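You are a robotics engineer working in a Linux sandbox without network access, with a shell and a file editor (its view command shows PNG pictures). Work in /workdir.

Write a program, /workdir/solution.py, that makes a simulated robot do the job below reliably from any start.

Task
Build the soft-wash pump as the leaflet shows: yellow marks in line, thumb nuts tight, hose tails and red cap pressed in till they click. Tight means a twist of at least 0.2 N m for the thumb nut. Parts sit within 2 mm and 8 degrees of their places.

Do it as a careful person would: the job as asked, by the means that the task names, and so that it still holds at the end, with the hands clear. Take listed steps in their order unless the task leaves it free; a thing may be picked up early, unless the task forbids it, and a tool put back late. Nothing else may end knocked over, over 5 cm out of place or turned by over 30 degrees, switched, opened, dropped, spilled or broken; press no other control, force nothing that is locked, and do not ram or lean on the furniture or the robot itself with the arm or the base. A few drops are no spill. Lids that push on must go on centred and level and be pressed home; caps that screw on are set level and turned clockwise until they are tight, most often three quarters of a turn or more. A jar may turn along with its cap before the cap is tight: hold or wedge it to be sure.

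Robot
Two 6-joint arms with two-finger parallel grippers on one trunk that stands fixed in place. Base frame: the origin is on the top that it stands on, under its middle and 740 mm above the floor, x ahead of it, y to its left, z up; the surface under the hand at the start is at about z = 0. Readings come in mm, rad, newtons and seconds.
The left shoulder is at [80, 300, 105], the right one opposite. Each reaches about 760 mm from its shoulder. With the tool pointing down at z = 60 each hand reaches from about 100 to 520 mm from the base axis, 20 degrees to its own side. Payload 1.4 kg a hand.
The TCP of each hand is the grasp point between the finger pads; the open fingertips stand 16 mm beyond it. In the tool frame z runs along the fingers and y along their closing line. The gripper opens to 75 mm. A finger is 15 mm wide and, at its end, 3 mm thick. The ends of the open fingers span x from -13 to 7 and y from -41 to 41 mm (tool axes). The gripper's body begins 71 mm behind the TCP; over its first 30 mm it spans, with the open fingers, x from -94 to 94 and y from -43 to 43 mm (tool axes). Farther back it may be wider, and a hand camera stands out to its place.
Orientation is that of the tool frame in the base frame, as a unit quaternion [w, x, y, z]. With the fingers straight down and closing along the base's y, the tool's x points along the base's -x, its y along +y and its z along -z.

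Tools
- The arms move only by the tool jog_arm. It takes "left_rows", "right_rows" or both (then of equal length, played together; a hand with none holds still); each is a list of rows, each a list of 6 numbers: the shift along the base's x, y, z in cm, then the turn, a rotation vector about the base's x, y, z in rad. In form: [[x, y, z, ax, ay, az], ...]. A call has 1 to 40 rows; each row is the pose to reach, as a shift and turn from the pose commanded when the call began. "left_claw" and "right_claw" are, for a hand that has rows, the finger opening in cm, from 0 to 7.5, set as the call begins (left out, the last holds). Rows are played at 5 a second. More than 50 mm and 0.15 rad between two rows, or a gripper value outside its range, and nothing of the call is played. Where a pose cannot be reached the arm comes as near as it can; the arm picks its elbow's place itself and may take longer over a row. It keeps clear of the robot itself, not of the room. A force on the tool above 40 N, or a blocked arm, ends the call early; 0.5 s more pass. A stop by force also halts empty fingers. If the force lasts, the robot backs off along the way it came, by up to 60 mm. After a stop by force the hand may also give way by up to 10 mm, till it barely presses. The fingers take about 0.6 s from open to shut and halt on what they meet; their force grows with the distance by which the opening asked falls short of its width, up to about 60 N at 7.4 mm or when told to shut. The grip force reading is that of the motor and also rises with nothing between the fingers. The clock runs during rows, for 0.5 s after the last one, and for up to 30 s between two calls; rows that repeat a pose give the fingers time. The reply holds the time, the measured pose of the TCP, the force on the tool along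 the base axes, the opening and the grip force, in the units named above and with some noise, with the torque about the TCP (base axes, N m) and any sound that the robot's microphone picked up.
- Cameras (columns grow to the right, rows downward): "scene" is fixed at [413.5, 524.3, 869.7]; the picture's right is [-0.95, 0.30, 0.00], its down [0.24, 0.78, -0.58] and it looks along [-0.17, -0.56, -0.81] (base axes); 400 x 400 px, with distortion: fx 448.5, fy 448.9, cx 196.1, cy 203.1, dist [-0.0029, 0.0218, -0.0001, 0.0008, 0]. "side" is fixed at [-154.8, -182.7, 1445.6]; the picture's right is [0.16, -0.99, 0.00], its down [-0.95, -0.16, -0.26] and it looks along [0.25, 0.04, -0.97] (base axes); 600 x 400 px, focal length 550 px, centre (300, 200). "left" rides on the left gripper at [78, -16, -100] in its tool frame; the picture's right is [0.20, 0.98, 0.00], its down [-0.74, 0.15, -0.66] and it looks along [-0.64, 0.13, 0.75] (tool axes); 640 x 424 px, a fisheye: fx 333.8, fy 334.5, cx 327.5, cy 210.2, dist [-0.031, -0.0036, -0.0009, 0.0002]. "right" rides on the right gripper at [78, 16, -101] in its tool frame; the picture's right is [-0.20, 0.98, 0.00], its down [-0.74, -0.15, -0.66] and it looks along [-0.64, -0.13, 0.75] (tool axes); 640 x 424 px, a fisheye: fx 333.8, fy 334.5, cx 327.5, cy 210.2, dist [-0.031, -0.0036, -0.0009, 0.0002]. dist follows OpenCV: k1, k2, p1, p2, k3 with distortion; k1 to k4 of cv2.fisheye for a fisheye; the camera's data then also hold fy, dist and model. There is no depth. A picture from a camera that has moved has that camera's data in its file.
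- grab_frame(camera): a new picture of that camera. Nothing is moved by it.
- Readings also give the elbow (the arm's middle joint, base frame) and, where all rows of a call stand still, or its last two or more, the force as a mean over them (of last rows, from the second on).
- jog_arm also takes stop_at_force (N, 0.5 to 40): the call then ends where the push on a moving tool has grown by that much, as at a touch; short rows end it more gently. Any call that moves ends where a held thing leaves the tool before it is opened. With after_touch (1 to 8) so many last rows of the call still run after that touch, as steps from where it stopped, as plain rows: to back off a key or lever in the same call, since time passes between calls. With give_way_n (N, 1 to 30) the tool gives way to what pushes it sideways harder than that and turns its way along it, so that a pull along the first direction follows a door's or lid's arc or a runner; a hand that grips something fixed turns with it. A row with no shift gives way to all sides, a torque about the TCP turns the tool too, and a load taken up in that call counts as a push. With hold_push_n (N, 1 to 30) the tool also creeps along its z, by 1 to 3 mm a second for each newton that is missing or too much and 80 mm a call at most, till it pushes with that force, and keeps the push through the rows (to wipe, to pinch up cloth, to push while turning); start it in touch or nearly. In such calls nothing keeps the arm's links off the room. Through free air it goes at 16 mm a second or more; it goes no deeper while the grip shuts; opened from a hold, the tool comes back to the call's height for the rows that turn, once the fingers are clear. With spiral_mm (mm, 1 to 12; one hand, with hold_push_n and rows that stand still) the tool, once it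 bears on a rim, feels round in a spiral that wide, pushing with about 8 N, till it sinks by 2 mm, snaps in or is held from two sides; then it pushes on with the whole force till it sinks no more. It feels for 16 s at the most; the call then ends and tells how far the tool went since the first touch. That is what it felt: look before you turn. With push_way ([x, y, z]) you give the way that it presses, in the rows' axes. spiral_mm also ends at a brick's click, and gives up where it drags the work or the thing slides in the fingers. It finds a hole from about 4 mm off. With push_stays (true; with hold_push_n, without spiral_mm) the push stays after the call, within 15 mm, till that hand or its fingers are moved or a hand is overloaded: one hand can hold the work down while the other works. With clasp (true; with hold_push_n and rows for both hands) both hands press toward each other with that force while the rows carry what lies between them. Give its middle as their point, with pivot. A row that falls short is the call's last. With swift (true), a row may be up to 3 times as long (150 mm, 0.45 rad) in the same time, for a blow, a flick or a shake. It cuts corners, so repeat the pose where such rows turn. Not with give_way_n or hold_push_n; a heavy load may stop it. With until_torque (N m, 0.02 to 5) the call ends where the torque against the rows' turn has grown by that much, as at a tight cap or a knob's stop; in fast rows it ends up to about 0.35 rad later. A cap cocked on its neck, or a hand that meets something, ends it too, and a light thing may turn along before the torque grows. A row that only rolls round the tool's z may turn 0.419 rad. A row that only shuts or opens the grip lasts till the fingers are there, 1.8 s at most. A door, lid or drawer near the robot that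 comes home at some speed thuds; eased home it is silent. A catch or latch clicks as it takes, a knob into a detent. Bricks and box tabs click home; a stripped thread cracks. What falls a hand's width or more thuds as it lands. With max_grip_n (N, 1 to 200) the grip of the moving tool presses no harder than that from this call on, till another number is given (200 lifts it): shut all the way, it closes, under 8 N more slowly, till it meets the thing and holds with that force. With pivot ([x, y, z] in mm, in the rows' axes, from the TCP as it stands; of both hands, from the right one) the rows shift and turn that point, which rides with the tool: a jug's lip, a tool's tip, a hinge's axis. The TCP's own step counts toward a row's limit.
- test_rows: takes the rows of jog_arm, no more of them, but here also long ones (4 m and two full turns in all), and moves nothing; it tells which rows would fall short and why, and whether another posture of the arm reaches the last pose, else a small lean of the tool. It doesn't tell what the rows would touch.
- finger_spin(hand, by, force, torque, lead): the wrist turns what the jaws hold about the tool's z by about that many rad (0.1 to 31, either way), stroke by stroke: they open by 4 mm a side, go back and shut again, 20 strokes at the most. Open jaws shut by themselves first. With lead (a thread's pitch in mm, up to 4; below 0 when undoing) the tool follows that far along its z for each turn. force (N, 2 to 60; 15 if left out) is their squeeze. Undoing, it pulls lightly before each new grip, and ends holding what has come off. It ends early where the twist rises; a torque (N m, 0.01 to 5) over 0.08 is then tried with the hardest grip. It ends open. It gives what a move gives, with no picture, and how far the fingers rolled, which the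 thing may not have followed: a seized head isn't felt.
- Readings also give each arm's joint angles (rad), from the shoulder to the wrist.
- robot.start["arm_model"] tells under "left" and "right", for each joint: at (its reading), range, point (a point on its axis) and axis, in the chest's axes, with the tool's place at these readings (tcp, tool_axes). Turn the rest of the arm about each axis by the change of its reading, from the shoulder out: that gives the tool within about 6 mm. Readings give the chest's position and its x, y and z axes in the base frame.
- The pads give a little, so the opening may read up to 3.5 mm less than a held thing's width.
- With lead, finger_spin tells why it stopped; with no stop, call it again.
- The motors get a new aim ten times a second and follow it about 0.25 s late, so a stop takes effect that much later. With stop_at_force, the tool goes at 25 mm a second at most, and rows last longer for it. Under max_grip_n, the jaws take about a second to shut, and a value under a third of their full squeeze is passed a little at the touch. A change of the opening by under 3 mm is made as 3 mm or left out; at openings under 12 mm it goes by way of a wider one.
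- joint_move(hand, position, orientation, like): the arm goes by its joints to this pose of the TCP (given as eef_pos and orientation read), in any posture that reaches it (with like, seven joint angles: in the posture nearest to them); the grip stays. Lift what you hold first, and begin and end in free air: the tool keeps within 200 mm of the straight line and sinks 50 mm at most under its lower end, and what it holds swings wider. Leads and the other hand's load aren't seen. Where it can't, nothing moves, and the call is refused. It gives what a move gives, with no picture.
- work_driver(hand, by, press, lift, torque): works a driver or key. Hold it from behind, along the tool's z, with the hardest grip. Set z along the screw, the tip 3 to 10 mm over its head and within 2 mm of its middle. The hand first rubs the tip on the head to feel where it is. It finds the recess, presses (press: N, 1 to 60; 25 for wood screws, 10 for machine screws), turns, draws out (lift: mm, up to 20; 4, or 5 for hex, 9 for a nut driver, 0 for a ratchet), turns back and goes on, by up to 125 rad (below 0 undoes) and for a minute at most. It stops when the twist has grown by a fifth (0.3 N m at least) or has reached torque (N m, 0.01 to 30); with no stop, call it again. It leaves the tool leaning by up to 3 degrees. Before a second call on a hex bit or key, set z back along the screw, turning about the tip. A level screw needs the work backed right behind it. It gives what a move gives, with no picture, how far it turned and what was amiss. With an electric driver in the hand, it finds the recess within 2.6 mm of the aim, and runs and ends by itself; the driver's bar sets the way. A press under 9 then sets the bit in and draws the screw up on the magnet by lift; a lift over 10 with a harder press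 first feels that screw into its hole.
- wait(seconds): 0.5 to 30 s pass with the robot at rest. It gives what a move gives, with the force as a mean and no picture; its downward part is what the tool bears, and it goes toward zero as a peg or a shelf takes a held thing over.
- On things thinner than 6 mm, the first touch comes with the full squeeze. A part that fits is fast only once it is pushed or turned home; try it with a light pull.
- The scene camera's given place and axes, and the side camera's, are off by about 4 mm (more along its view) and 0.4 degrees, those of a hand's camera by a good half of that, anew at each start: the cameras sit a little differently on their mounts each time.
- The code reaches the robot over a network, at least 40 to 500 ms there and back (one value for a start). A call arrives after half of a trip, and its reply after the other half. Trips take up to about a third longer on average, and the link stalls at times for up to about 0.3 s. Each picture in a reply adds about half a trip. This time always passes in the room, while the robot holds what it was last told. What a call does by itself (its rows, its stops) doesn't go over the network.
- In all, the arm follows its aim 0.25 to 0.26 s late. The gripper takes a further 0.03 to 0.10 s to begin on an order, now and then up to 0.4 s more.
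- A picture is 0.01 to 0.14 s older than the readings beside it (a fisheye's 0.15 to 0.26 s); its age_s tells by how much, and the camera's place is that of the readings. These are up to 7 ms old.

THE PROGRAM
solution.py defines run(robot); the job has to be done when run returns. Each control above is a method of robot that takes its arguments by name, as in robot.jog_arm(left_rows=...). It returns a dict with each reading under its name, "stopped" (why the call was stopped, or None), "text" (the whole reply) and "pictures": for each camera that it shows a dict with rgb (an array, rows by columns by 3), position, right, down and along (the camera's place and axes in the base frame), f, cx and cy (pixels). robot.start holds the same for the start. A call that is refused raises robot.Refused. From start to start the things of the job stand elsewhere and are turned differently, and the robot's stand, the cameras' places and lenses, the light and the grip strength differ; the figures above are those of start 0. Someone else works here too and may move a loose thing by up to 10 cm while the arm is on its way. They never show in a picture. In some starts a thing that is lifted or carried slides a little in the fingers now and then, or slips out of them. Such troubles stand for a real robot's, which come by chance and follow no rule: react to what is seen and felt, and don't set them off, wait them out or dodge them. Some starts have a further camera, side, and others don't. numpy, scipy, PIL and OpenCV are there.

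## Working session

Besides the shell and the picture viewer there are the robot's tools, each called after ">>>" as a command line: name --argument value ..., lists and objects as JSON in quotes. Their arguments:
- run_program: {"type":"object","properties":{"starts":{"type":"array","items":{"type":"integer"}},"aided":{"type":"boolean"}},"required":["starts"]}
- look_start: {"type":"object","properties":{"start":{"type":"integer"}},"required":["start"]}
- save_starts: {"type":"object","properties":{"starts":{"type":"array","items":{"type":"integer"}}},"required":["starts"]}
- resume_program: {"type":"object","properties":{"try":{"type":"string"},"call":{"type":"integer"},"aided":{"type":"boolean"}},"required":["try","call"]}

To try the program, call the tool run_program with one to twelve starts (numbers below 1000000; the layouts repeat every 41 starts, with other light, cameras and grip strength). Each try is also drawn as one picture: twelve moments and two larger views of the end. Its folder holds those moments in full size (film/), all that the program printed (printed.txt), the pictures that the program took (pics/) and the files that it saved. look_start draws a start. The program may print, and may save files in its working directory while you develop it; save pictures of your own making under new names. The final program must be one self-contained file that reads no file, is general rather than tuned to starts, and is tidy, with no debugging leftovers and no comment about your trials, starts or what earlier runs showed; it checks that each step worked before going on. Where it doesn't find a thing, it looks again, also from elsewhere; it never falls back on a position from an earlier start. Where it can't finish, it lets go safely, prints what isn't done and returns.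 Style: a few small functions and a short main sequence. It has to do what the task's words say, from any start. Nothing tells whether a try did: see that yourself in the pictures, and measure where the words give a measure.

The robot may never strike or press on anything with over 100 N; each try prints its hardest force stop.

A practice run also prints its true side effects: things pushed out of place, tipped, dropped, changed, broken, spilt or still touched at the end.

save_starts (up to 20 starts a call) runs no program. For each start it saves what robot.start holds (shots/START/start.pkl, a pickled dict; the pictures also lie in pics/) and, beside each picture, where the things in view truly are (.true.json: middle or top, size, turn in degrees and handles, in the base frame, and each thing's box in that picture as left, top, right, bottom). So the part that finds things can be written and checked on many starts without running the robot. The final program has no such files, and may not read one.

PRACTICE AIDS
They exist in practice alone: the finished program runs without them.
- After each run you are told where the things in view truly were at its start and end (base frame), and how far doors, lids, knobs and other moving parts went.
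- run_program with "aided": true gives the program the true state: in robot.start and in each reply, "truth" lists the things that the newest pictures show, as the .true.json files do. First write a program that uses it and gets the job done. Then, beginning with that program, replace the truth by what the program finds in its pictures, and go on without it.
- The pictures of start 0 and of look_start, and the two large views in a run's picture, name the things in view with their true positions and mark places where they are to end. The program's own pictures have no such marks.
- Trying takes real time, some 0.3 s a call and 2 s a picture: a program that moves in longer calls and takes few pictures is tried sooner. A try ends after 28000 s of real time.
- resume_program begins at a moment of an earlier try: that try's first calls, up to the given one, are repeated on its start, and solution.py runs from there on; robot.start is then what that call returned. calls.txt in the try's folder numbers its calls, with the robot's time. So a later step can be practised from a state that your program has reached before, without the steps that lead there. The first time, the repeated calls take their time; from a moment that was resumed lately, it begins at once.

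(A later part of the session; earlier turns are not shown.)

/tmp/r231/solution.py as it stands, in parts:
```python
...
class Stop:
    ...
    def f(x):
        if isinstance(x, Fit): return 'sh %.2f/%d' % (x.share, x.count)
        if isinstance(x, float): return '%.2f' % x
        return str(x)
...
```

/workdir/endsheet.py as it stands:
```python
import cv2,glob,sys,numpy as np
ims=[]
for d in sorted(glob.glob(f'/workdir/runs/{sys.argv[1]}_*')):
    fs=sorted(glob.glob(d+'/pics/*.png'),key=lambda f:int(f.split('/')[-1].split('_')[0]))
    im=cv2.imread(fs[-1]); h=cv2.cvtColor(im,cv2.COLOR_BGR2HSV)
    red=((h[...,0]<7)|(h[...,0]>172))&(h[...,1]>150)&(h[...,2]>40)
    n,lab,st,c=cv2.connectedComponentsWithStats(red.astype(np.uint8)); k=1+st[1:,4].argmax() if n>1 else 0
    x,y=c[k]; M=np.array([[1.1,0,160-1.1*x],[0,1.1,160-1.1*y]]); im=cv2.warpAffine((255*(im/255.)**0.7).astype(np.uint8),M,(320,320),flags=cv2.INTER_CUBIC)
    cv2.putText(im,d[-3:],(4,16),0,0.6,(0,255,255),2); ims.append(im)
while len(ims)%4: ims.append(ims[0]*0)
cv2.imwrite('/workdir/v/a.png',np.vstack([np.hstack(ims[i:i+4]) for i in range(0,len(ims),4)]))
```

View /workdir/v/a.png

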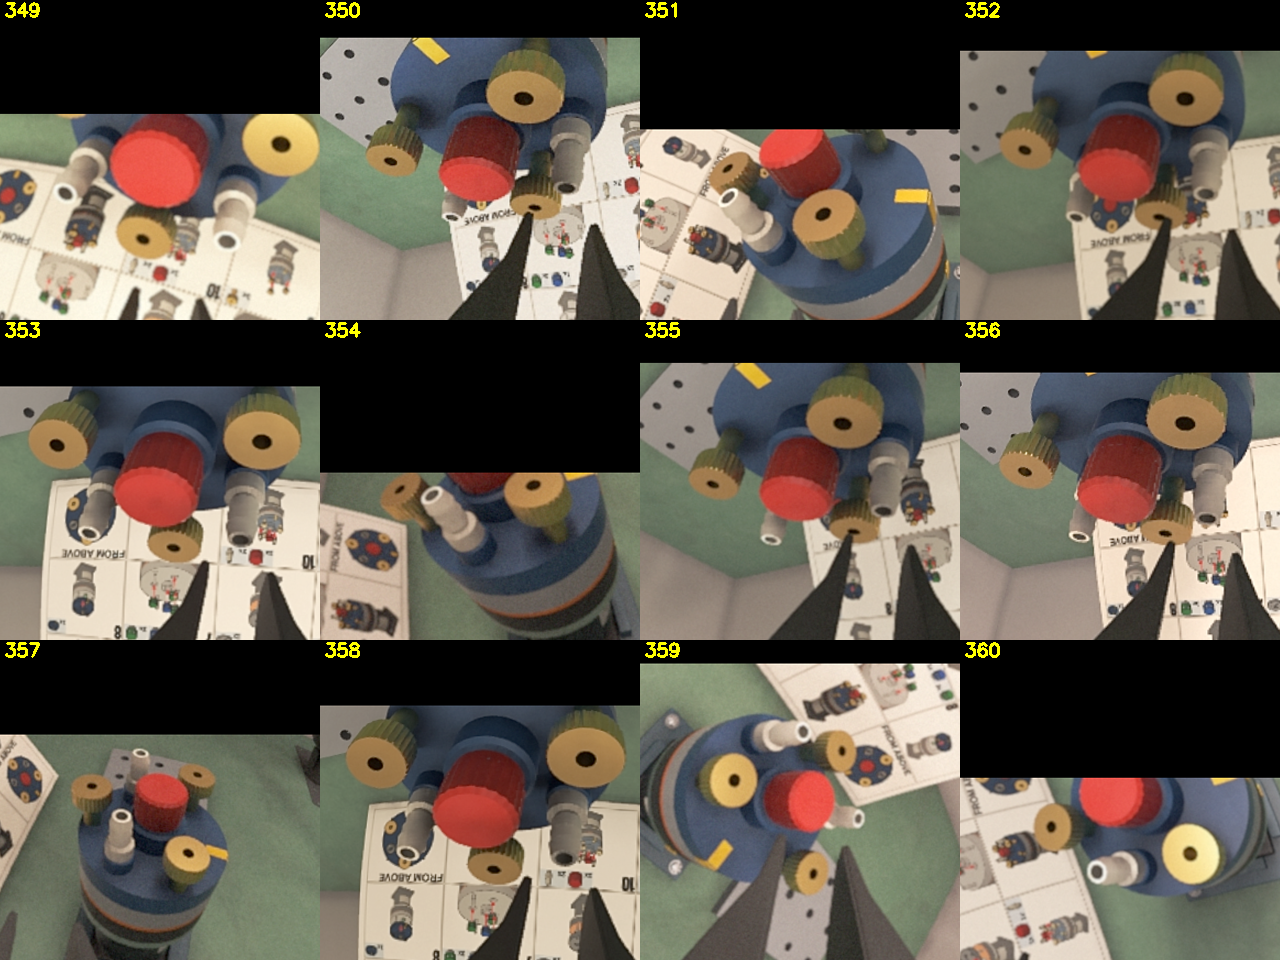

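>>> run_program --starts '[361,362,363,365,366,367,368,370,371,372,373,374]'

```text
start 361: the program ran to its end; ended at 2987 s after 1232 calls; force stops 0; side effects: none; picture: runs/057_start361/film.png
truly, at the start (base frame, mm): cam bearing middle [492.0, -21.0, 6.0], turned -89.0 degrees; drive housing middle [180.0, 151.0, 10.0], turned -77.0 degrees; diaphragm plate middle [257.0, 358.0, 8.0], turned -123.0 degrees; diaphragm piston middle [252.0, -39.0, 8.0], turned -65.0 degrees; inlet valve middle [438.0, -13.0, 8.0], turned -162.0 degrees; diaphragm piston middle [461.0, 118.0, 8.0], turned -65.0 degrees; inlet valve middle [246.0, -196.0, 8.0], turned -21.0 degrees; diaphragm piston middle [268.0, -272.0, 8.0], turned 162.0 degrees; inlet valve middle [323.0, -263.0, 8.0], turned -32.0 degrees; valve plate middle [428.0, 304.0, 15.0], turned -20.0 degrees; outlet valve middle [487.0, -89.0, 8.0], turned -68.0 degrees; pump cover middle [410.0, 494.0, 22.0], turned 77.0 degrees; thumb nut middle [547.0, -247.0, 13.0], turned -1.0 degrees; thumb nut middle [474.0, 182.0, 13.0], turned 179.0 degrees; thumb nut middle [159.0, -77.0, 13.0], turned 13.0 degrees; hose tail middle [221.0, -83.0, 8.0], turned 4.0 degrees
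truly, at the end (base frame, mm): cam bearing middle [355.0, 85.0, 108.0], turned -70.0 degrees; drive housing middle [355.0, 86.0, 112.0], turned -91.0 degrees; diaphragm plate middle [355.0, 86.0, 130.0], turned 149.0 degrees; diaphragm piston middle [368.0, 108.0, 127.0], turned -65.0 degrees; inlet valve middle [367.0, 64.0, 148.0], turned -101.0 degrees; diaphragm piston middle [330.0, 87.0, 127.0], turned -45.0 degrees; inlet valve middle [368.0, 108.0, 148.0], turned -41.0 degrees; diaphragm piston middle [367.0, 64.0, 127.0], turned -172.0 degrees; inlet valve middle [330.0, 87.0, 148.0], turned 15.0 degrees; valve plate middle [355.0, 86.0, 141.0], turned -91.0 degrees; outlet valve middle [355.0, 86.0, 158.0], turned -35.0 degrees; pump cover middle [355.0, 86.0, 168.0], turned -91.0 degrees; thumb nut middle [398.0, 84.0, 180.0], turned -141.0 degrees; thumb nut middle [334.0, 123.0, 180.0], turned 121.0 degrees; thumb nut middle [333.0, 48.0, 180.0], turned -135.0 degrees; hose tail middle [373.0, 53.0, 186.0], turned -77.0 degrees
Trying again: the plate is not where it was
Trying again: the inlet is not where it was
The pump is built.

start 362: the program ran to its end; ended at 3056 s after 1253 calls; force stops 0; side effects: none; picture: runs/057_start362/film.png
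truly, at the start (base frame, mm): cam bearing middle [236.0, 162.0, 6.0], turned -162.0 degrees; drive housing middle [236.0, 265.0, 10.0], turned -83.0 degrees; diaphragm plate middle [318.0, 398.0, 8.0], turned 88.0 degrees; diaphragm piston middle [205.0, -108.0, 8.0], turned 168.0 degrees; inlet valve middle [479.0, -7.0, 8.0], turned 115.0 degrees; diaphragm piston middle [525.0, -170.0, 8.0], turned -155.0 degrees; inlet valve middle [248.0, -131.0, 8.0], turned -99.0 degrees; diaphragm piston middle [253.0, -204.0, 8.0], turned -25.0 degrees; inlet valve middle [146.0, -58.0, 8.0], turned -111.0 degrees; valve plate middle [407.0, 234.0, 15.0], turned -85.0 degrees; outlet valve middle [257.0, -41.0, 8.0], turned -141.0 degrees; pump cover middle [565.0, 435.0, 22.0], turned 118.0 degrees; thumb nut middle [474.0, -108.0, 13.0], turned 7.0 degrees; thumb nut middle [435.0, 140.0, 13.0], turned -107.0 degrees; thumb nut middle [459.0, 88.0, 13.0], turned -164.0 degrees; hose tail middle [496.0, 132.0, 8.0], turned -139.0 degrees
truly, at the end (base frame, mm): cam bearing middle [355.0, 85.0, 108.0], turned -174.0 degrees; drive housing middle [355.0, 86.0, 112.0], turned -91.0 degrees; diaphragm plate middle [355.0, 86.0, 130.0], turned 29.0 degrees; diaphragm piston middle [368.0, 108.0, 127.0], turned -155.0 degrees; inlet valve middle [368.0, 108.0, 148.0], turned 135.0 degrees; diaphragm piston middle [330.0, 87.0, 127.0], turned -137.0 degrees; inlet valve middle [330.0, 87.0, 148.0], turned -50.0 degrees; diaphragm piston middle [367.0, 64.0, 127.0], turned 1.0 degrees; valve plate middle [355.0, 86.0, 141.0], turned -91.0 degrees; outlet valve middle [355.0, 86.0, 158.0], turned -122.0 degrees; pump cover middle [355.0, 86.0, 168.0], turned -91.0 degrees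; thumb nut middle [398.0, 84.0, 180.0], turned -129.0 degrees; thumb nut middle [334.0, 123.0, 180.0], turned 77.0 degrees; thumb nut middle [333.0, 48.0, 180.0], turned 78.0 degrees; hose tail middle [374.0, 117.0, 186.0], turned 100.0 degrees; hose tail middle [373.0, 53.0, 186.0], turned -60.0 degrees
Trying again: the plate is not where it was
The pump is built.

start 363: the program ran to its end; ended at 2986 s after 1176 calls; force stops 0; side effects: none; picture: runs/057_start363/film.png
truly, at the start (base frame, mm): cam bearing middle [225.0, -12.0, 6.0], turned -66.0 degrees; drive housing middle [177.0, 128.0, 10.0], turned 7.0 degrees; diaphragm plate middle [326.0, 492.0, 8.0], turned 84.0 degrees; diaphragm piston middle [218.0, -116.0, 8.0], turned 23.0 degrees; inlet valve middle [170.0, 250.0, 8.0], turned -168.0 degrees; diaphragm piston middle [345.0, -241.0, 8.0], turned -76.0 degrees; inlet valve middle [268.0, 174.0, 8.0], turned 60.0 degrees; diaphragm piston middle [479.0, 45.0, 8.0], turned 120.0 degrees; inlet valve middle [466.0, -247.0, 8.0], turned -154.0 degrees; valve plate middle [312.0, 296.0, 15.0], turned -99.0 degrees; outlet valve middle [122.0, -42.0, 8.0], turned 120.0 degrees; pump cover middle [478.0, 508.0, 22.0], turned -128.0 degrees; thumb nut middle [547.0, -142.0, 13.0], turned 127.0 degrees; thumb nut middle [122.0, -184.0, 13.0], turned -61.0 degrees; thumb nut middle [461.0, -19.0, 13.0], turned -128.0 degrees; hose tail middle [256.0, -197.0, 8.0], turned -90.0 degrees
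truly, at the end (base frame, mm): cam bearing middle [355.0, 135.0, 108.0], turned -74.0 degrees; drive housing middle [355.0, 136.0, 112.0], turned 29.0 degrees; diaphragm plate middle [354.0, 135.0, 130.0], turned 29.0 degrees; diaphragm piston middle [329.0, 137.0, 127.0], turned 79.0 degrees; inlet valve middle [366.0, 114.0, 148.0], turned 92.0 degrees; diaphragm piston middle [367.0, 157.0, 127.0], turned -26.0 degrees; inlet valve middle [367.0, 157.0, 148.0], turned 102.0 degrees; inlet valve middle [329.0, 137.0, 148.0], turned -134.0 degrees; valve plate middle [354.0, 136.0, 141.0], turned -91.0 degrees; outlet valve middle [354.0, 136.0, 158.0], turned -141.0 degrees; pump cover middle [354.0, 136.0, 168.0], turned -91.0 degrees; thumb nut middle [334.0, 173.0, 180.0], turned 162.0 degrees; thumb nut middle [333.0, 98.0, 180.0], turned 166.0 degrees; thumb nut middle [398.0, 134.0, 180.0], turned 120.0 degrees; hose tail middle [372.0, 103.0, 186.0], turned -111.0 degrees; hose tail middle [374.0, 167.0, 186.0], turned 79.0 degrees
Trying again: the piston is not where it was
Trying again: the plate is not where it was
Trying again: the tail lies otherwise than was thought
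The pump is built.

start 365: the program ran to its end; ended at 3215 s after 1414 calls; force stops 0; side effects: none; picture: runs/057_start365/film.png
truly, at the start (base frame, mm): cam bearing middle [154.0, 200.0, 6.0], turned 129.0 degrees; drive housing middle [283.0, 358.0, 10.0], turned -114.0 degrees; diaphragm plate middle [363.0, 511.0, 8.0], turned 113.0 degrees; diaphragm piston middle [459.0, 179.0, 8.0], turned -41.0 degrees; inlet valve middle [300.0, -178.0, 8.0], turned 43.0 degrees; diaphragm piston middle [151.0, 345.0, 8.0], turned -64.0 degrees; inlet valve middle [241.0, 255.0, 8.0], turned -28.0 degrees; diaphragm piston middle [214.0, 8.0, 8.0], turned 13.0 degrees; inlet valve middle [208.0, 54.0, 8.0], turned -22.0 degrees; valve plate middle [443.0, 346.0, 15.0], turned -4.0 degrees; outlet valve middle [245.0, 90.0, 8.0], turned -45.0 degrees; pump cover middle [608.0, 485.0, 22.0], turned 175.0 degrees; thumb nut middle [387.0, -183.0, 13.0], turned -16.0 degrees; thumb nut middle [141.0, -41.0, 13.0], turned -168.0 degrees; thumb nut middle [491.0, -55.0, 13.0], turned -131.0 degrees; hose tail middle [477.0, 225.0, 8.0], turned -27.0 degrees
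truly, at the end (base frame, mm): cam bearing middle [355.0, 185.0, 108.0], turned 76.0 degrees; drive housing middle [354.0, 185.0, 112.0], turned 149.0 degrees; diaphragm plate middle [355.0, 185.0, 130.0], turned 29.0 degrees; diaphragm piston middle [367.0, 164.0, 127.0], turned 29.0 degrees; inlet valve middle [367.0, 208.0, 148.0], turned 135.0 degrees; diaphragm piston middle [330.0, 187.0, 127.0], turned 51.0 degrees; diaphragm piston middle [368.0, 207.0, 127.0], turned 82.0 degrees; inlet valve middle [366.0, 164.0, 148.0], turned 7.0 degrees; valve plate middle [355.0, 186.0, 141.0], turned 29.0 degrees; outlet valve middle [354.0, 186.0, 158.0], turned -34.0 degrees; pump cover middle [355.0, 186.0, 168.0], turned -91.0 degrees; thumb nut middle [334.0, 223.0, 180.0], turned 55.0 degrees; thumb nut middle [333.0, 148.0, 180.0], turned 83.0 degrees; thumb nut middle [398.0, 184.0, 180.0], turned -156.0 degrees; hose tail middle [374.0, 217.0, 186.0], turned 107.0 degrees; hose tail middle [373.0, 153.0, 186.0], turned -91.0 degrees
Trying again: the piston did not go in
Trying again: the outlet is not where it was
Trying again: the tail is not where it was
The pump is built.

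start 366: the program ran to its end; ended at 2787 s after 1155 calls; force stops 0; side effects: none; picture: runs/057_start366/film.png
truly, at the start (base frame, mm): cam bearing middle [157.0, 222.0, 6.0], turned -89.0 degrees; drive housing middle [276.0, 244.0, 10.0], turned -88.0 degrees; diaphragm plate middle [338.0, 465.0, 8.0], turned -99.0 degrees; diaphragm piston middle [474.0, 162.0, 8.0], turned 72.0 degrees; inlet valve middle [497.0, -131.0, 8.0], turned 1.0 degrees; diaphragm piston middle [490.0, -8.0, 8.0], turned -168.0 degrees; inlet valve middle [175.0, 72.0, 8.0], turned 169.0 degrees; diaphragm piston middle [192.0, -14.0, 8.0], turned -105.0 degrees; inlet valve middle [128.0, 62.0, 8.0], turned -56.0 degrees; valve plate middle [410.0, 249.0, 15.0], turned -95.0 degrees; outlet valve middle [206.0, -194.0, 8.0], turned 109.0 degrees; pump cover middle [485.0, 407.0, 22.0], turned 3.0 degrees; thumb nut middle [301.0, -279.0, 13.0], turned -32.0 degrees; thumb nut middle [482.0, -90.0, 13.0], turned -178.0 degrees; thumb nut middle [447.0, 45.0, 13.0], turned -72.0 degrees; hose tail middle [177.0, 120.0, 8.0], turned 20.0 degrees
truly, at the end (base frame, mm): cam bearing middle [355.0, 85.0, 108.0], turned -155.0 degrees; drive housing middle [355.0, 86.0, 112.0], turned -91.0 degrees; diaphragm plate middle [355.0, 86.0, 130.0], turned 149.0 degrees; diaphragm piston middle [366.0, 64.0, 127.0], turned 51.0 degrees; valve plate middle [355.0, 86.0, 141.0], turned -91.0 degrees; pump cover middle [355.0, 86.0, 168.0], turned -91.0 degrees; thumb nut middle [334.0, 123.0, 180.0], turned 115.0 degrees; thumb nut middle [333.0, 48.0, 180.0], turned 126.0 degrees; thumb nut middle [398.0, 84.0, 180.0], turned 3.0 degrees; hose tail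 middle [373.0, 53.0, 186.0], turned -142.0 degrees; hose tail middle [374.0, 117.0, 186.0], turned 166.0 degrees; pressure cap middle [355.0, 85.0, 195.0], turned -122.0 degrees
The pump is built.

start 367: the program ran to its end; ended at 2668 s after 1120 calls; force stops 0; side effects: none; picture: runs/057_start367/film.png
truly, at the start (base frame, mm): cam bearing middle [477.0, 136.0, 6.0], turned 112.0 degrees; drive housing middle [199.0, 248.0, 10.0], turned -178.0 degrees; diaphragm plate middle [215.0, 468.0, 8.0], turned -32.0 degrees; diaphragm piston middle [460.0, 194.0, 8.0], turned 77.0 degrees; inlet valve middle [312.0, 95.0, 8.0], turned 75.0 degrees; diaphragm piston middle [280.0, 318.0, 8.0], turned 120.0 degrees; inlet valve middle [612.0, -80.0, 8.0], turned -102.0 degrees; diaphragm piston middle [223.0, -201.0, 8.0], turned 14.0 degrees; inlet valve middle [487.0, -42.0, 8.0], turned -75.0 degrees; valve plate middle [432.0, 367.0, 15.0], turned -41.0 degrees; outlet valve middle [465.0, 8.0, 8.0], turned -169.0 degrees; pump cover middle [481.0, 536.0, 22.0], turned 9.0 degrees; thumb nut middle [226.0, -136.0, 13.0], turned -108.0 degrees; thumb nut middle [253.0, 103.0, 13.0], turned 76.0 degrees; thumb nut middle [151.0, 72.0, 13.0], turned -129.0 degrees; hose tail middle [201.0, 3.0, 8.0], turned -16.0 degrees
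truly, at the end (base frame, mm): cam bearing middle [355.0, 185.0, 108.0], turned 44.0 degrees; drive housing middle [355.0, 186.0, 112.0], turned 149.0 degrees; diaphragm plate middle [355.0, 186.0, 130.0], turned -91.0 degrees; diaphragm piston middle [329.0, 187.0, 127.0], turned 133.0 degrees; inlet valve middle [367.0, 207.0, 148.0], turned 92.0 degrees; diaphragm piston middle [366.0, 164.0, 127.0], turned 83.0 degrees; diaphragm piston middle [367.0, 208.0, 127.0], turned 70.0 degrees; valve plate middle [355.0, 186.0, 141.0], turned -91.0 degrees; outlet valve middle [355.0, 186.0, 158.0], turned -160.0 degrees; pump cover middle [355.0, 184.0, 168.0], turned -91.0 degrees; thumb nut middle [333.0, 148.0, 180.0], turned 154.0 degrees; thumb nut middle [334.0, 223.0, 180.0], turned 105.0 degrees; thumb nut middle [398.0, 184.0, 180.0], turned 96.0 degrees; hose tail middle [373.0, 152.0, 186.0], turned -120.0 degrees; hose tail middle [374.0, 216.0, 186.0], turned 96.0 degrees; pressure cap middle [355.0, 184.0, 194.0], turned -125.0 degrees
The pump is built.

start 368: the program ran to its end; ended at 3035 s after 1150 calls; force stops 0; side effects: none; picture: runs/057_start368/film.png
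truly, at the start (base frame, mm): cam bearing middle [199.0, -23.0, 6.0], turned 73.0 degrees; drive housing middle [215.0, 349.0, 10.0], turned -169.0 degrees; diaphragm plate middle [378.0, 529.0, 8.0], turned -5.0 degrees; diaphragm piston middle [261.0, 127.0, 8.0], turned 23.0 degrees; inlet valve middle [428.0, -189.0, 8.0], turned 55.0 degrees; diaphragm piston middle [452.0, -149.0, 8.0], turned 68.0 degrees; inlet valve middle [442.0, 103.0, 8.0], turned -12.0 degrees; diaphragm piston middle [489.0, 157.0, 8.0], turned -117.0 degrees; inlet valve middle [403.0, 95.0, 8.0], turned 75.0 degrees; valve plate middle [419.0, 337.0, 15.0], turned 175.0 degrees; outlet valve middle [186.0, 96.0, 8.0], turned 42.0 degrees; pump cover middle [583.0, 504.0, 22.0], turned -92.0 degrees; thumb nut middle [75.0, 87.0, 13.0], turned 138.0 degrees; thumb nut middle [128.0, -16.0, 13.0], turned -157.0 degrees; thumb nut middle [211.0, 216.0, 13.0], turned 111.0 degrees; hose tail middle [520.0, -82.0, 8.0], turned 172.0 degrees
truly, at the end (base frame, mm): cam bearing middle [355.0, 185.0, 108.0], turned 83.0 degrees; drive housing middle [355.0, 185.0, 112.0], turned -91.0 degrees; diaphragm plate middle [355.0, 186.0, 130.0], turned -91.0 degrees; diaphragm piston middle [368.0, 208.0, 127.0], turned 70.0 degrees; inlet valve middle [366.0, 164.0, 148.0], turned 34.0 degrees; diaphragm piston middle [330.0, 187.0, 127.0], turned 151.0 degrees; inlet valve middle [367.0, 207.0, 148.0], turned -5.0 degrees; diaphragm piston middle [367.0, 164.0, 127.0], turned -98.0 degrees; inlet valve middle [329.0, 186.0, 148.0], turned 22.0 degrees; valve plate middle [354.0, 185.0, 141.0], turned 149.0 degrees; outlet valve middle [354.0, 186.0, 158.0], turned 79.0 degrees; pump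 cover middle [355.0, 185.0, 168.0], turned -91.0 degrees; thumb nut middle [333.0, 148.0, 180.0], turned 99.0 degrees; thumb nut middle [398.0, 184.0, 180.0], turned 104.0 degrees; thumb nut middle [334.0, 223.0, 180.0], turned 106.0 degrees; hose tail middle [374.0, 216.0, 186.0], turned 123.0 degrees
Trying again: the piston was missed
Trying again: the piston is not where it was
The pump is built.

start 370: the program ran to its end; ended at 2770 s after 1158 calls; force stops 0; side effects: none; picture: runs/057_start370/film.png
truly, at the start (base frame, mm): cam bearing middle [179.0, -392.0, 6.0], turned 105.0 degrees; drive housing middle [186.0, -170.0, 10.0], turned 59.0 degrees; diaphragm plate middle [162.0, 4.0, 8.0], turned 24.0 degrees; diaphragm piston middle [445.0, -261.0, 8.0], turned -123.0 degrees; inlet valve middle [247.0, -514.0, 8.0], turned 147.0 degrees; diaphragm piston middle [484.0, -247.0, 8.0], turned -161.0 degrees; inlet valve middle [348.0, -555.0, 8.0], turned 116.0 degrees; diaphragm piston middle [481.0, -471.0, 8.0], turned 136.0 degrees; inlet valve middle [483.0, -303.0, 8.0], turned -160.0 degrees; valve plate middle [378.0, -47.0, 15.0], turned -85.0 degrees; outlet valve middle [197.0, -301.0, 8.0], turned -145.0 degrees; pump cover middle [513.0, 192.0, 22.0], turned -58.0 degrees; thumb nut middle [541.0, -476.0, 13.0], turned -109.0 degrees; thumb nut middle [105.0, -449.0, 13.0], turned 34.0 degrees; thumb nut middle [491.0, -562.0, 13.0], turned -87.0 degrees; hose tail middle [549.0, -566.0, 8.0], turned 41.0 degrees
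truly, at the end (base frame, mm): cam bearing middle [355.0, -215.0, 108.0], turned -106.0 degrees; drive housing middle [354.0, -215.0, 112.0], turned 29.0 degrees; diaphragm plate middle [354.0, -215.0, 130.0], turned -91.0 degrees; diaphragm piston middle [367.0, -193.0, 127.0], turned -155.0 degrees; diaphragm piston middle [329.0, -214.0, 127.0], turned 177.0 degrees; inlet valve middle [329.0, -214.0, 148.0], turned 166.0 degrees; diaphragm piston middle [366.0, -237.0, 127.0], turned 145.0 degrees; inlet valve middle [367.0, -193.0, 148.0], turned -140.0 degrees; valve plate middle [354.0, -215.0, 141.0], turned -91.0 degrees; outlet valve middle [354.0, -215.0, 158.0], turned -86.0 degrees; pump cover middle [355.0, -215.0, 168.0], turned -91.0 degrees; thumb nut middle [333.0, -252.0, 180.0], turned -168.0 degrees; thumb nut middle [334.0, -177.0, 180.0], turned 153.0 degrees; thumb nut middle [398.0, -216.0, 180.0], turned -168.0 degrees; hose tail middle [373.0, -247.0, 186.0], turned -98.0 degrees; hose tail middle [375.0, -183.0, 186.0], turned 121.0 degrees
The pump is built.

start 371: the program ran to its end; ended at 2606 s after 1060 calls; force stops 0; side effects: none; picture: runs/057_start371/film.png
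truly, at the start (base frame, mm): cam bearing middle [422.0, -403.0, 6.0], turned 145.0 degrees; drive housing middle [115.0, 104.0, 10.0], turned -78.0 degrees; diaphragm plate middle [200.0, 284.0, 8.0], turned -1.0 degrees; diaphragm piston middle [175.0, -310.0, 8.0], turned 103.0 degrees; inlet valve middle [250.0, -124.0, 8.0], turned -9.0 degrees; diaphragm piston middle [176.0, -23.0, 8.0], turned -99.0 degrees; inlet valve middle [135.0, -62.0, 8.0], turned 176.0 degrees; diaphragm piston middle [179.0, -153.0, 8.0], turned 41.0 degrees; inlet valve middle [273.0, -82.0, 8.0], turned -128.0 degrees; valve plate middle [394.0, 148.0, 15.0], turned -77.0 degrees; outlet valve middle [484.0, -56.0, 8.0], turned -59.0 degrees; pump cover middle [482.0, 331.0, 22.0], turned -15.0 degrees; thumb nut middle [264.0, 80.0, 13.0], turned 63.0 degrees; thumb nut middle [237.0, -10.0, 13.0], turned -153.0 degrees; thumb nut middle [487.0, -326.0, 13.0], turned 133.0 degrees; hose tail middle [441.0, -1.0, 8.0], turned 4.0 degrees
truly, at the end (base frame, mm): cam bearing middle [355.0, -15.0, 108.0], turned -152.0 degrees; drive housing middle [355.0, -14.0, 112.0], turned -91.0 degrees; diaphragm plate middle [355.0, -14.0, 130.0], turned -91.0 degrees; diaphragm piston middle [367.0, -35.0, 127.0], turned -72.0 degrees; inlet valve middle [330.0, -13.0, 148.0], turned -20.0 degrees; diaphragm piston middle [368.0, 8.0, 127.0], turned -131.0 degrees; inlet valve middle [367.0, -36.0, 148.0], turned -140.0 degrees; diaphragm piston middle [330.0, -13.0, 127.0], turned 38.0 degrees; inlet valve middle [368.0, 8.0, 148.0], turned -134.0 degrees; valve plate middle [355.0, -14.0, 141.0], turned -91.0 degrees; pump cover middle [355.0, -14.0, 168.0], turned -91.0 degrees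; thumb nut middle [334.0, 23.0, 180.0], turned 113.0 degrees; thumb nut middle [333.0, -52.0, 180.0], turned 146.0 degrees; thumb nut middle [398.0, -16.0, 180.0], turned 162.0 degrees; hose tail middle [374.0, 17.0, 186.0], turned 59.0 degrees; hose tail middle [373.0, -47.0, 186.0], turned -84.0 degrees
The pump is built.

start 372: the program ran to its end; ended at 2922 s after 1211 calls; force stops 0; side effects: none; picture: runs/057_start372/film.png
truly, at the start (base frame, mm): cam bearing middle [292.0, -264.0, 6.0], turned 74.0 degrees; drive housing middle [138.0, 172.0, 10.0], turned -17.0 degrees; diaphragm plate middle [322.0, 451.0, 8.0], turned 81.0 degrees; diaphragm piston middle [410.0, -6.0, 8.0], turned -125.0 degrees; inlet valve middle [472.0, -126.0, 8.0], turned -131.0 degrees; diaphragm piston middle [145.0, -73.0, 8.0], turned -31.0 degrees; inlet valve middle [370.0, -308.0, 8.0], turned -7.0 degrees; diaphragm piston middle [249.0, 121.0, 8.0], turned 163.0 degrees; inlet valve middle [452.0, -21.0, 8.0], turned -102.0 degrees; valve plate middle [308.0, 248.0, 15.0], turned 100.0 degrees; outlet valve middle [93.0, -119.0, 8.0], turned -86.0 degrees; pump cover middle [546.0, 473.0, 22.0], turned 35.0 degrees; thumb nut middle [254.0, -141.0, 13.0], turned 107.0 degrees; thumb nut middle [455.0, 79.0, 13.0], turned -14.0 degrees; thumb nut middle [85.0, 8.0, 13.0], turned 137.0 degrees; hose tail middle [250.0, -32.0, 8.0], turned -145.0 degrees
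truly, at the end (base frame, mm): cam bearing middle [355.0, 85.0, 108.0], turned 53.0 degrees; drive housing middle [355.0, 86.0, 112.0], turned -91.0 degrees; diaphragm plate middle [355.0, 86.0, 130.0], turned 29.0 degrees; diaphragm piston middle [368.0, 108.0, 127.0], turned 19.0 degrees; diaphragm piston middle [367.0, 64.0, 127.0], turned 162.0 degrees; valve plate middle [355.0, 86.0, 141.0], turned 29.0 degrees; outlet valve middle [355.0, 86.0, 158.0], turned 24.0 degrees; pump cover middle [355.0, 86.0, 168.0], turned -91.0 degrees; thumb nut middle [334.0, 123.0, 180.0], turned 166.0 degrees; thumb nut middle [333.0, 48.0, 180.0], turned -81.0 degrees; thumb nut middle [398.0, 84.0, 180.0], turned 168.0 degrees; hose tail middle [374.0, 118.0, 186.0], turned 104.0 degrees; hose tail middle [373.0, 53.0, 186.0], turned -107.0 degrees; pressure cap middle [355.0, 86.0, 194.0], turned -84.0 degrees
Trying again: the piston lies otherwise than was thought
Trying again: the piston lies otherwise than was thought
Trying again: the nut is not where it was
The pump is built.

start 373: the program ran to its end; ended at 2805 s after 1134 calls; force stops 0; side effects: none; picture: runs/057_start373/film.png
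truly, at the start (base frame, mm): cam bearing middle [243.0, 98.0, 6.0], turned -16.0 degrees; drive housing middle [197.0, 423.0, 10.0], turned 74.0 degrees; diaphragm plate middle [375.0, 534.0, 8.0], turned 111.0 degrees; diaphragm piston middle [472.0, 50.0, 8.0], turned -144.0 degrees; diaphragm piston middle [143.0, 223.0, 8.0], turned 22.0 degrees; inlet valve middle [228.0, -142.0, 8.0], turned 132.0 degrees; diaphragm piston middle [252.0, 272.0, 8.0], turned 180.0 degrees; inlet valve middle [183.0, 83.0, 8.0], turned 35.0 degrees; valve plate middle [360.0, 381.0, 15.0], turned -103.0 degrees; outlet valve middle [343.0, -183.0, 8.0], turned -44.0 degrees; pump cover middle [601.0, 462.0, 22.0], turned 92.0 degrees; thumb nut middle [497.0, -125.0, 13.0], turned -162.0 degrees; thumb nut middle [166.0, 173.0, 13.0], turned 41.0 degrees; thumb nut middle [102.0, 115.0, 13.0], turned -70.0 degrees; hose tail middle [465.0, 116.0, 8.0], turned -128.0 degrees; hose tail middle [114.0, -5.0, 8.0], turned -37.0 degrees
truly, at the end (base frame, mm): cam bearing middle [355.0, 185.0, 108.0], turned -7.0 degrees; drive housing middle [355.0, 186.0, 112.0], turned 149.0 degrees; diaphragm plate middle [355.0, 186.0, 130.0], turned 29.0 degrees; diaphragm piston middle [329.0, 187.0, 127.0], turned -146.0 degrees; diaphragm piston middle [367.0, 208.0, 127.0], turned -20.0 degrees; inlet valve middle [368.0, 208.0, 148.0], turned -140.0 degrees; diaphragm piston middle [366.0, 164.0, 127.0], turned 130.0 degrees; inlet valve middle [330.0, 187.0, 148.0], turned 74.0 degrees; valve plate middle [355.0, 186.0, 141.0], turned -91.0 degrees; pump cover middle [355.0, 185.0, 168.0], turned -91.0 degrees; thumb nut middle [398.0, 184.0, 180.0], turned 178.0 degrees;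 thumb nut middle [333.0, 148.0, 180.0], turned 88.0 degrees; thumb nut middle [334.0, 223.0, 180.0], turned 144.0 degrees; hose tail middle [374.0, 217.0, 186.0], turned 110.0 degrees; hose tail middle [372.0, 153.0, 186.0], turned -122.0 degrees; pressure cap middle [355.0, 185.0, 194.0], turned -89.0 degrees
Trying again: the piston lies otherwise than was thought
The pump is built.

start 374: the program ran to its end; ended at 2644 s after 1108 calls; force stops 0; side effects: none; picture: runs/057_start374/film.png
truly, at the start (base frame, mm): cam bearing middle [221.0, -8.0, 6.0], turned 92.0 degrees; drive housing middle [285.0, 235.0, 10.0], turned -90.0 degrees; diaphragm plate middle [190.0, 390.0, 8.0], turned 172.0 degrees; diaphragm piston middle [116.0, 96.0, 8.0], turned -68.0 degrees; inlet valve middle [204.0, 168.0, 8.0], turned -78.0 degrees; diaphragm piston middle [505.0, -186.0, 8.0], turned -31.0 degrees; inlet valve middle [217.0, 133.0, 8.0], turned -156.0 degrees; diaphragm piston middle [230.0, 50.0, 8.0], turned 29.0 degrees; inlet valve middle [93.0, -119.0, 8.0], turned -111.0 degrees; valve plate middle [419.0, 266.0, 15.0], turned 111.0 degrees; outlet valve middle [164.0, 120.0, 8.0], turned 6.0 degrees; pump cover middle [551.0, 428.0, 22.0], turned -147.0 degrees; thumb nut middle [221.0, -66.0, 13.0], turned 113.0 degrees; thumb nut middle [466.0, -254.0, 13.0], turned 108.0 degrees; thumb nut middle [190.0, -136.0, 13.0], turned 61.0 degrees; hose tail middle [257.0, -263.0, 8.0], turned 86.0 degrees
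truly, at the end (base frame, mm): cam bearing middle [355.0, 85.0, 108.0], turned 84.0 degrees; drive housing middle [355.0, 86.0, 112.0], turned -91.0 degrees; diaphragm plate middle [355.0, 86.0, 130.0], turned 149.0 degrees; diaphragm piston middle [367.0, 107.0, 127.0], turned -120.0 degrees; inlet valve middle [366.0, 64.0, 148.0], turned -95.0 degrees; inlet valve middle [330.0, 87.0, 148.0], turned -148.0 degrees; diaphragm piston middle [366.0, 64.0, 127.0], turned 38.0 degrees; inlet valve middle [367.0, 107.0, 148.0], turned -110.0 degrees; valve plate middle [355.0, 86.0, 141.0], turned 29.0 degrees; outlet valve middle [355.0, 86.0, 158.0], turned 15.0 degrees; pump cover middle [355.0, 86.0, 168.0], turned -91.0 degrees; thumb nut middle [398.0, 84.0, 180.0], turned -169.0 degrees; thumb nut middle [334.0, 123.0, 180.0], turned 166.0 degrees; thumb nut middle [333.0, 48.0, 180.0], turned 89.0 degrees; hose tail middle [373.0, 53.0, 186.0], turned -100.0 degrees; hose tail middle [374.0, 117.0, 186.0], turned 123.0 degrees
The pump is built.
```

```bash
cd /workdir; python3 endsheet.py 057; md5sum solution.py
```

```text
123f25de21eaae622a1b29f054ebd3db  solution.py
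```

View /workdir/v/a.png

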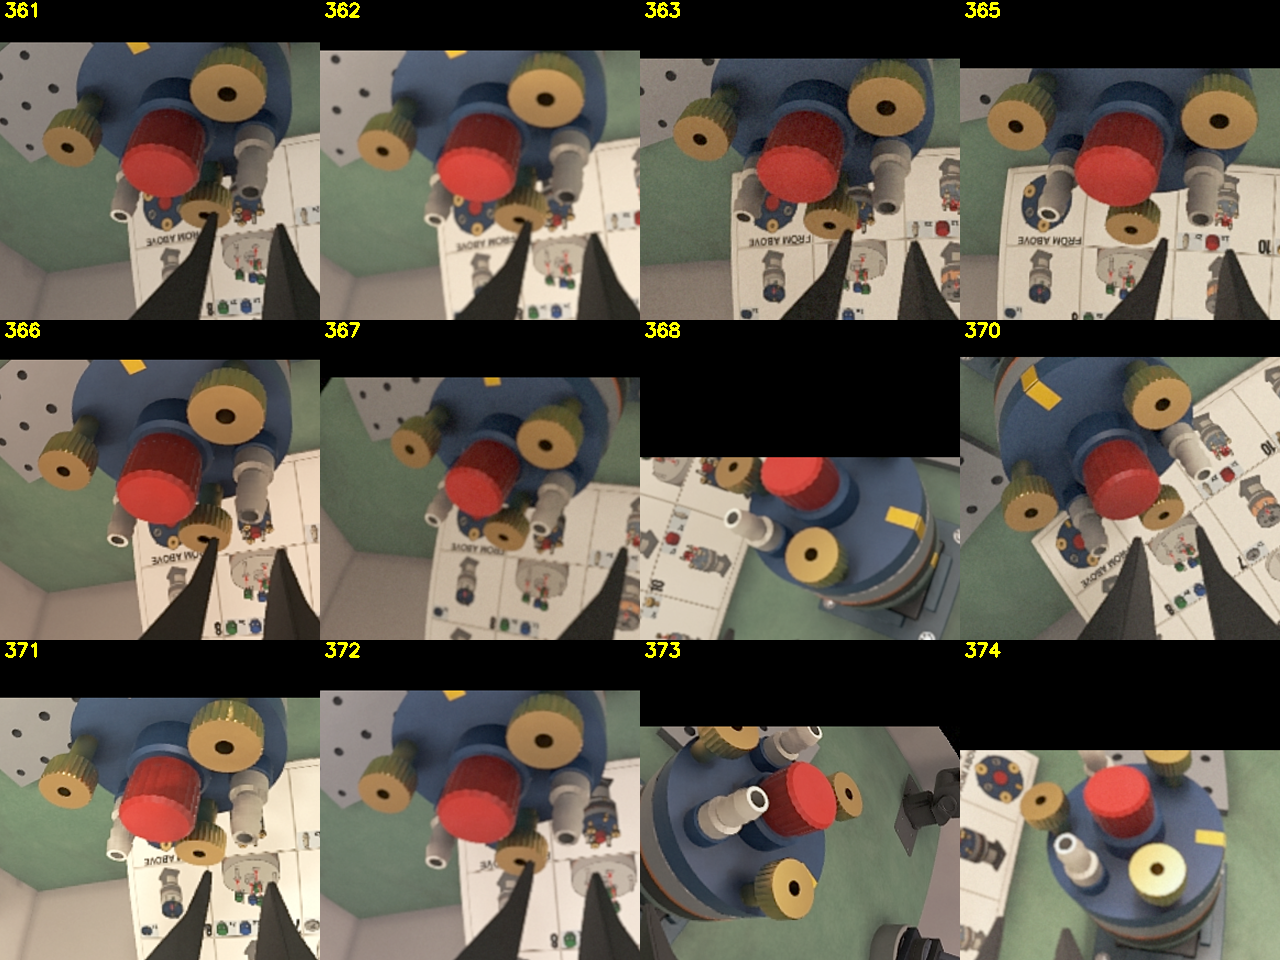

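```bash
cd /workdir; python3 -c "
import cv2,numpy as np
ims=[cv2.imread(f'runs/{r}/film.png')[600:1000,120:520] for r in ('057_start368','056_start351','056_start360')]
cv2.imwrite('v/a.png',np.hstack(ims))"
```

```text
(no output)
```

View /workdir/v/a.png

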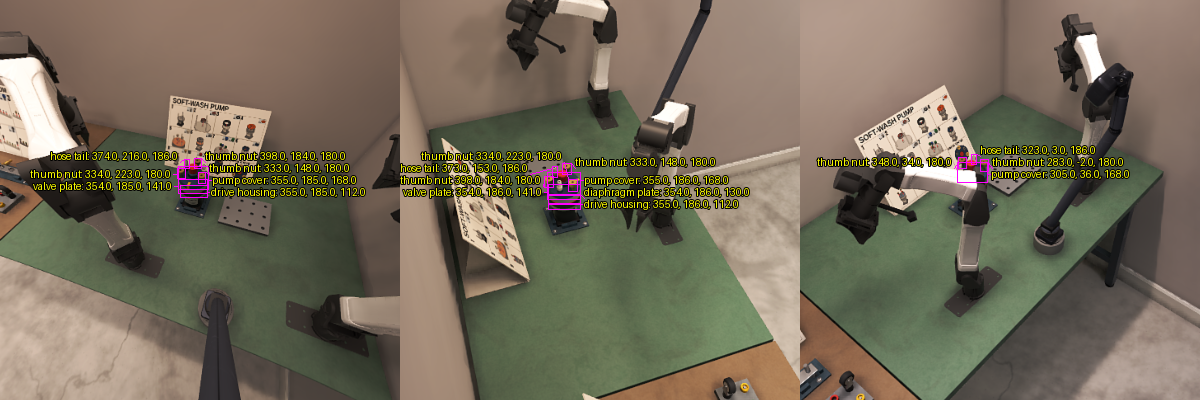

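```bash
cd /workdir; python3 -c "
import cv2,glob,numpy as np
fs=sorted(glob.glob('runs/057_start368/pics/*.png'),key=lambda f:int(f.split('/')[-1].split('_')[0]))[-6:]
ims=[cv2.imread(f)[0:240,120:520] for f in fs]
cv2.imwrite('v/a.png',np.vstack([np.hstack(ims[:3]),np.hstack(ims[3:])]))"
```

```text
(no output)
```

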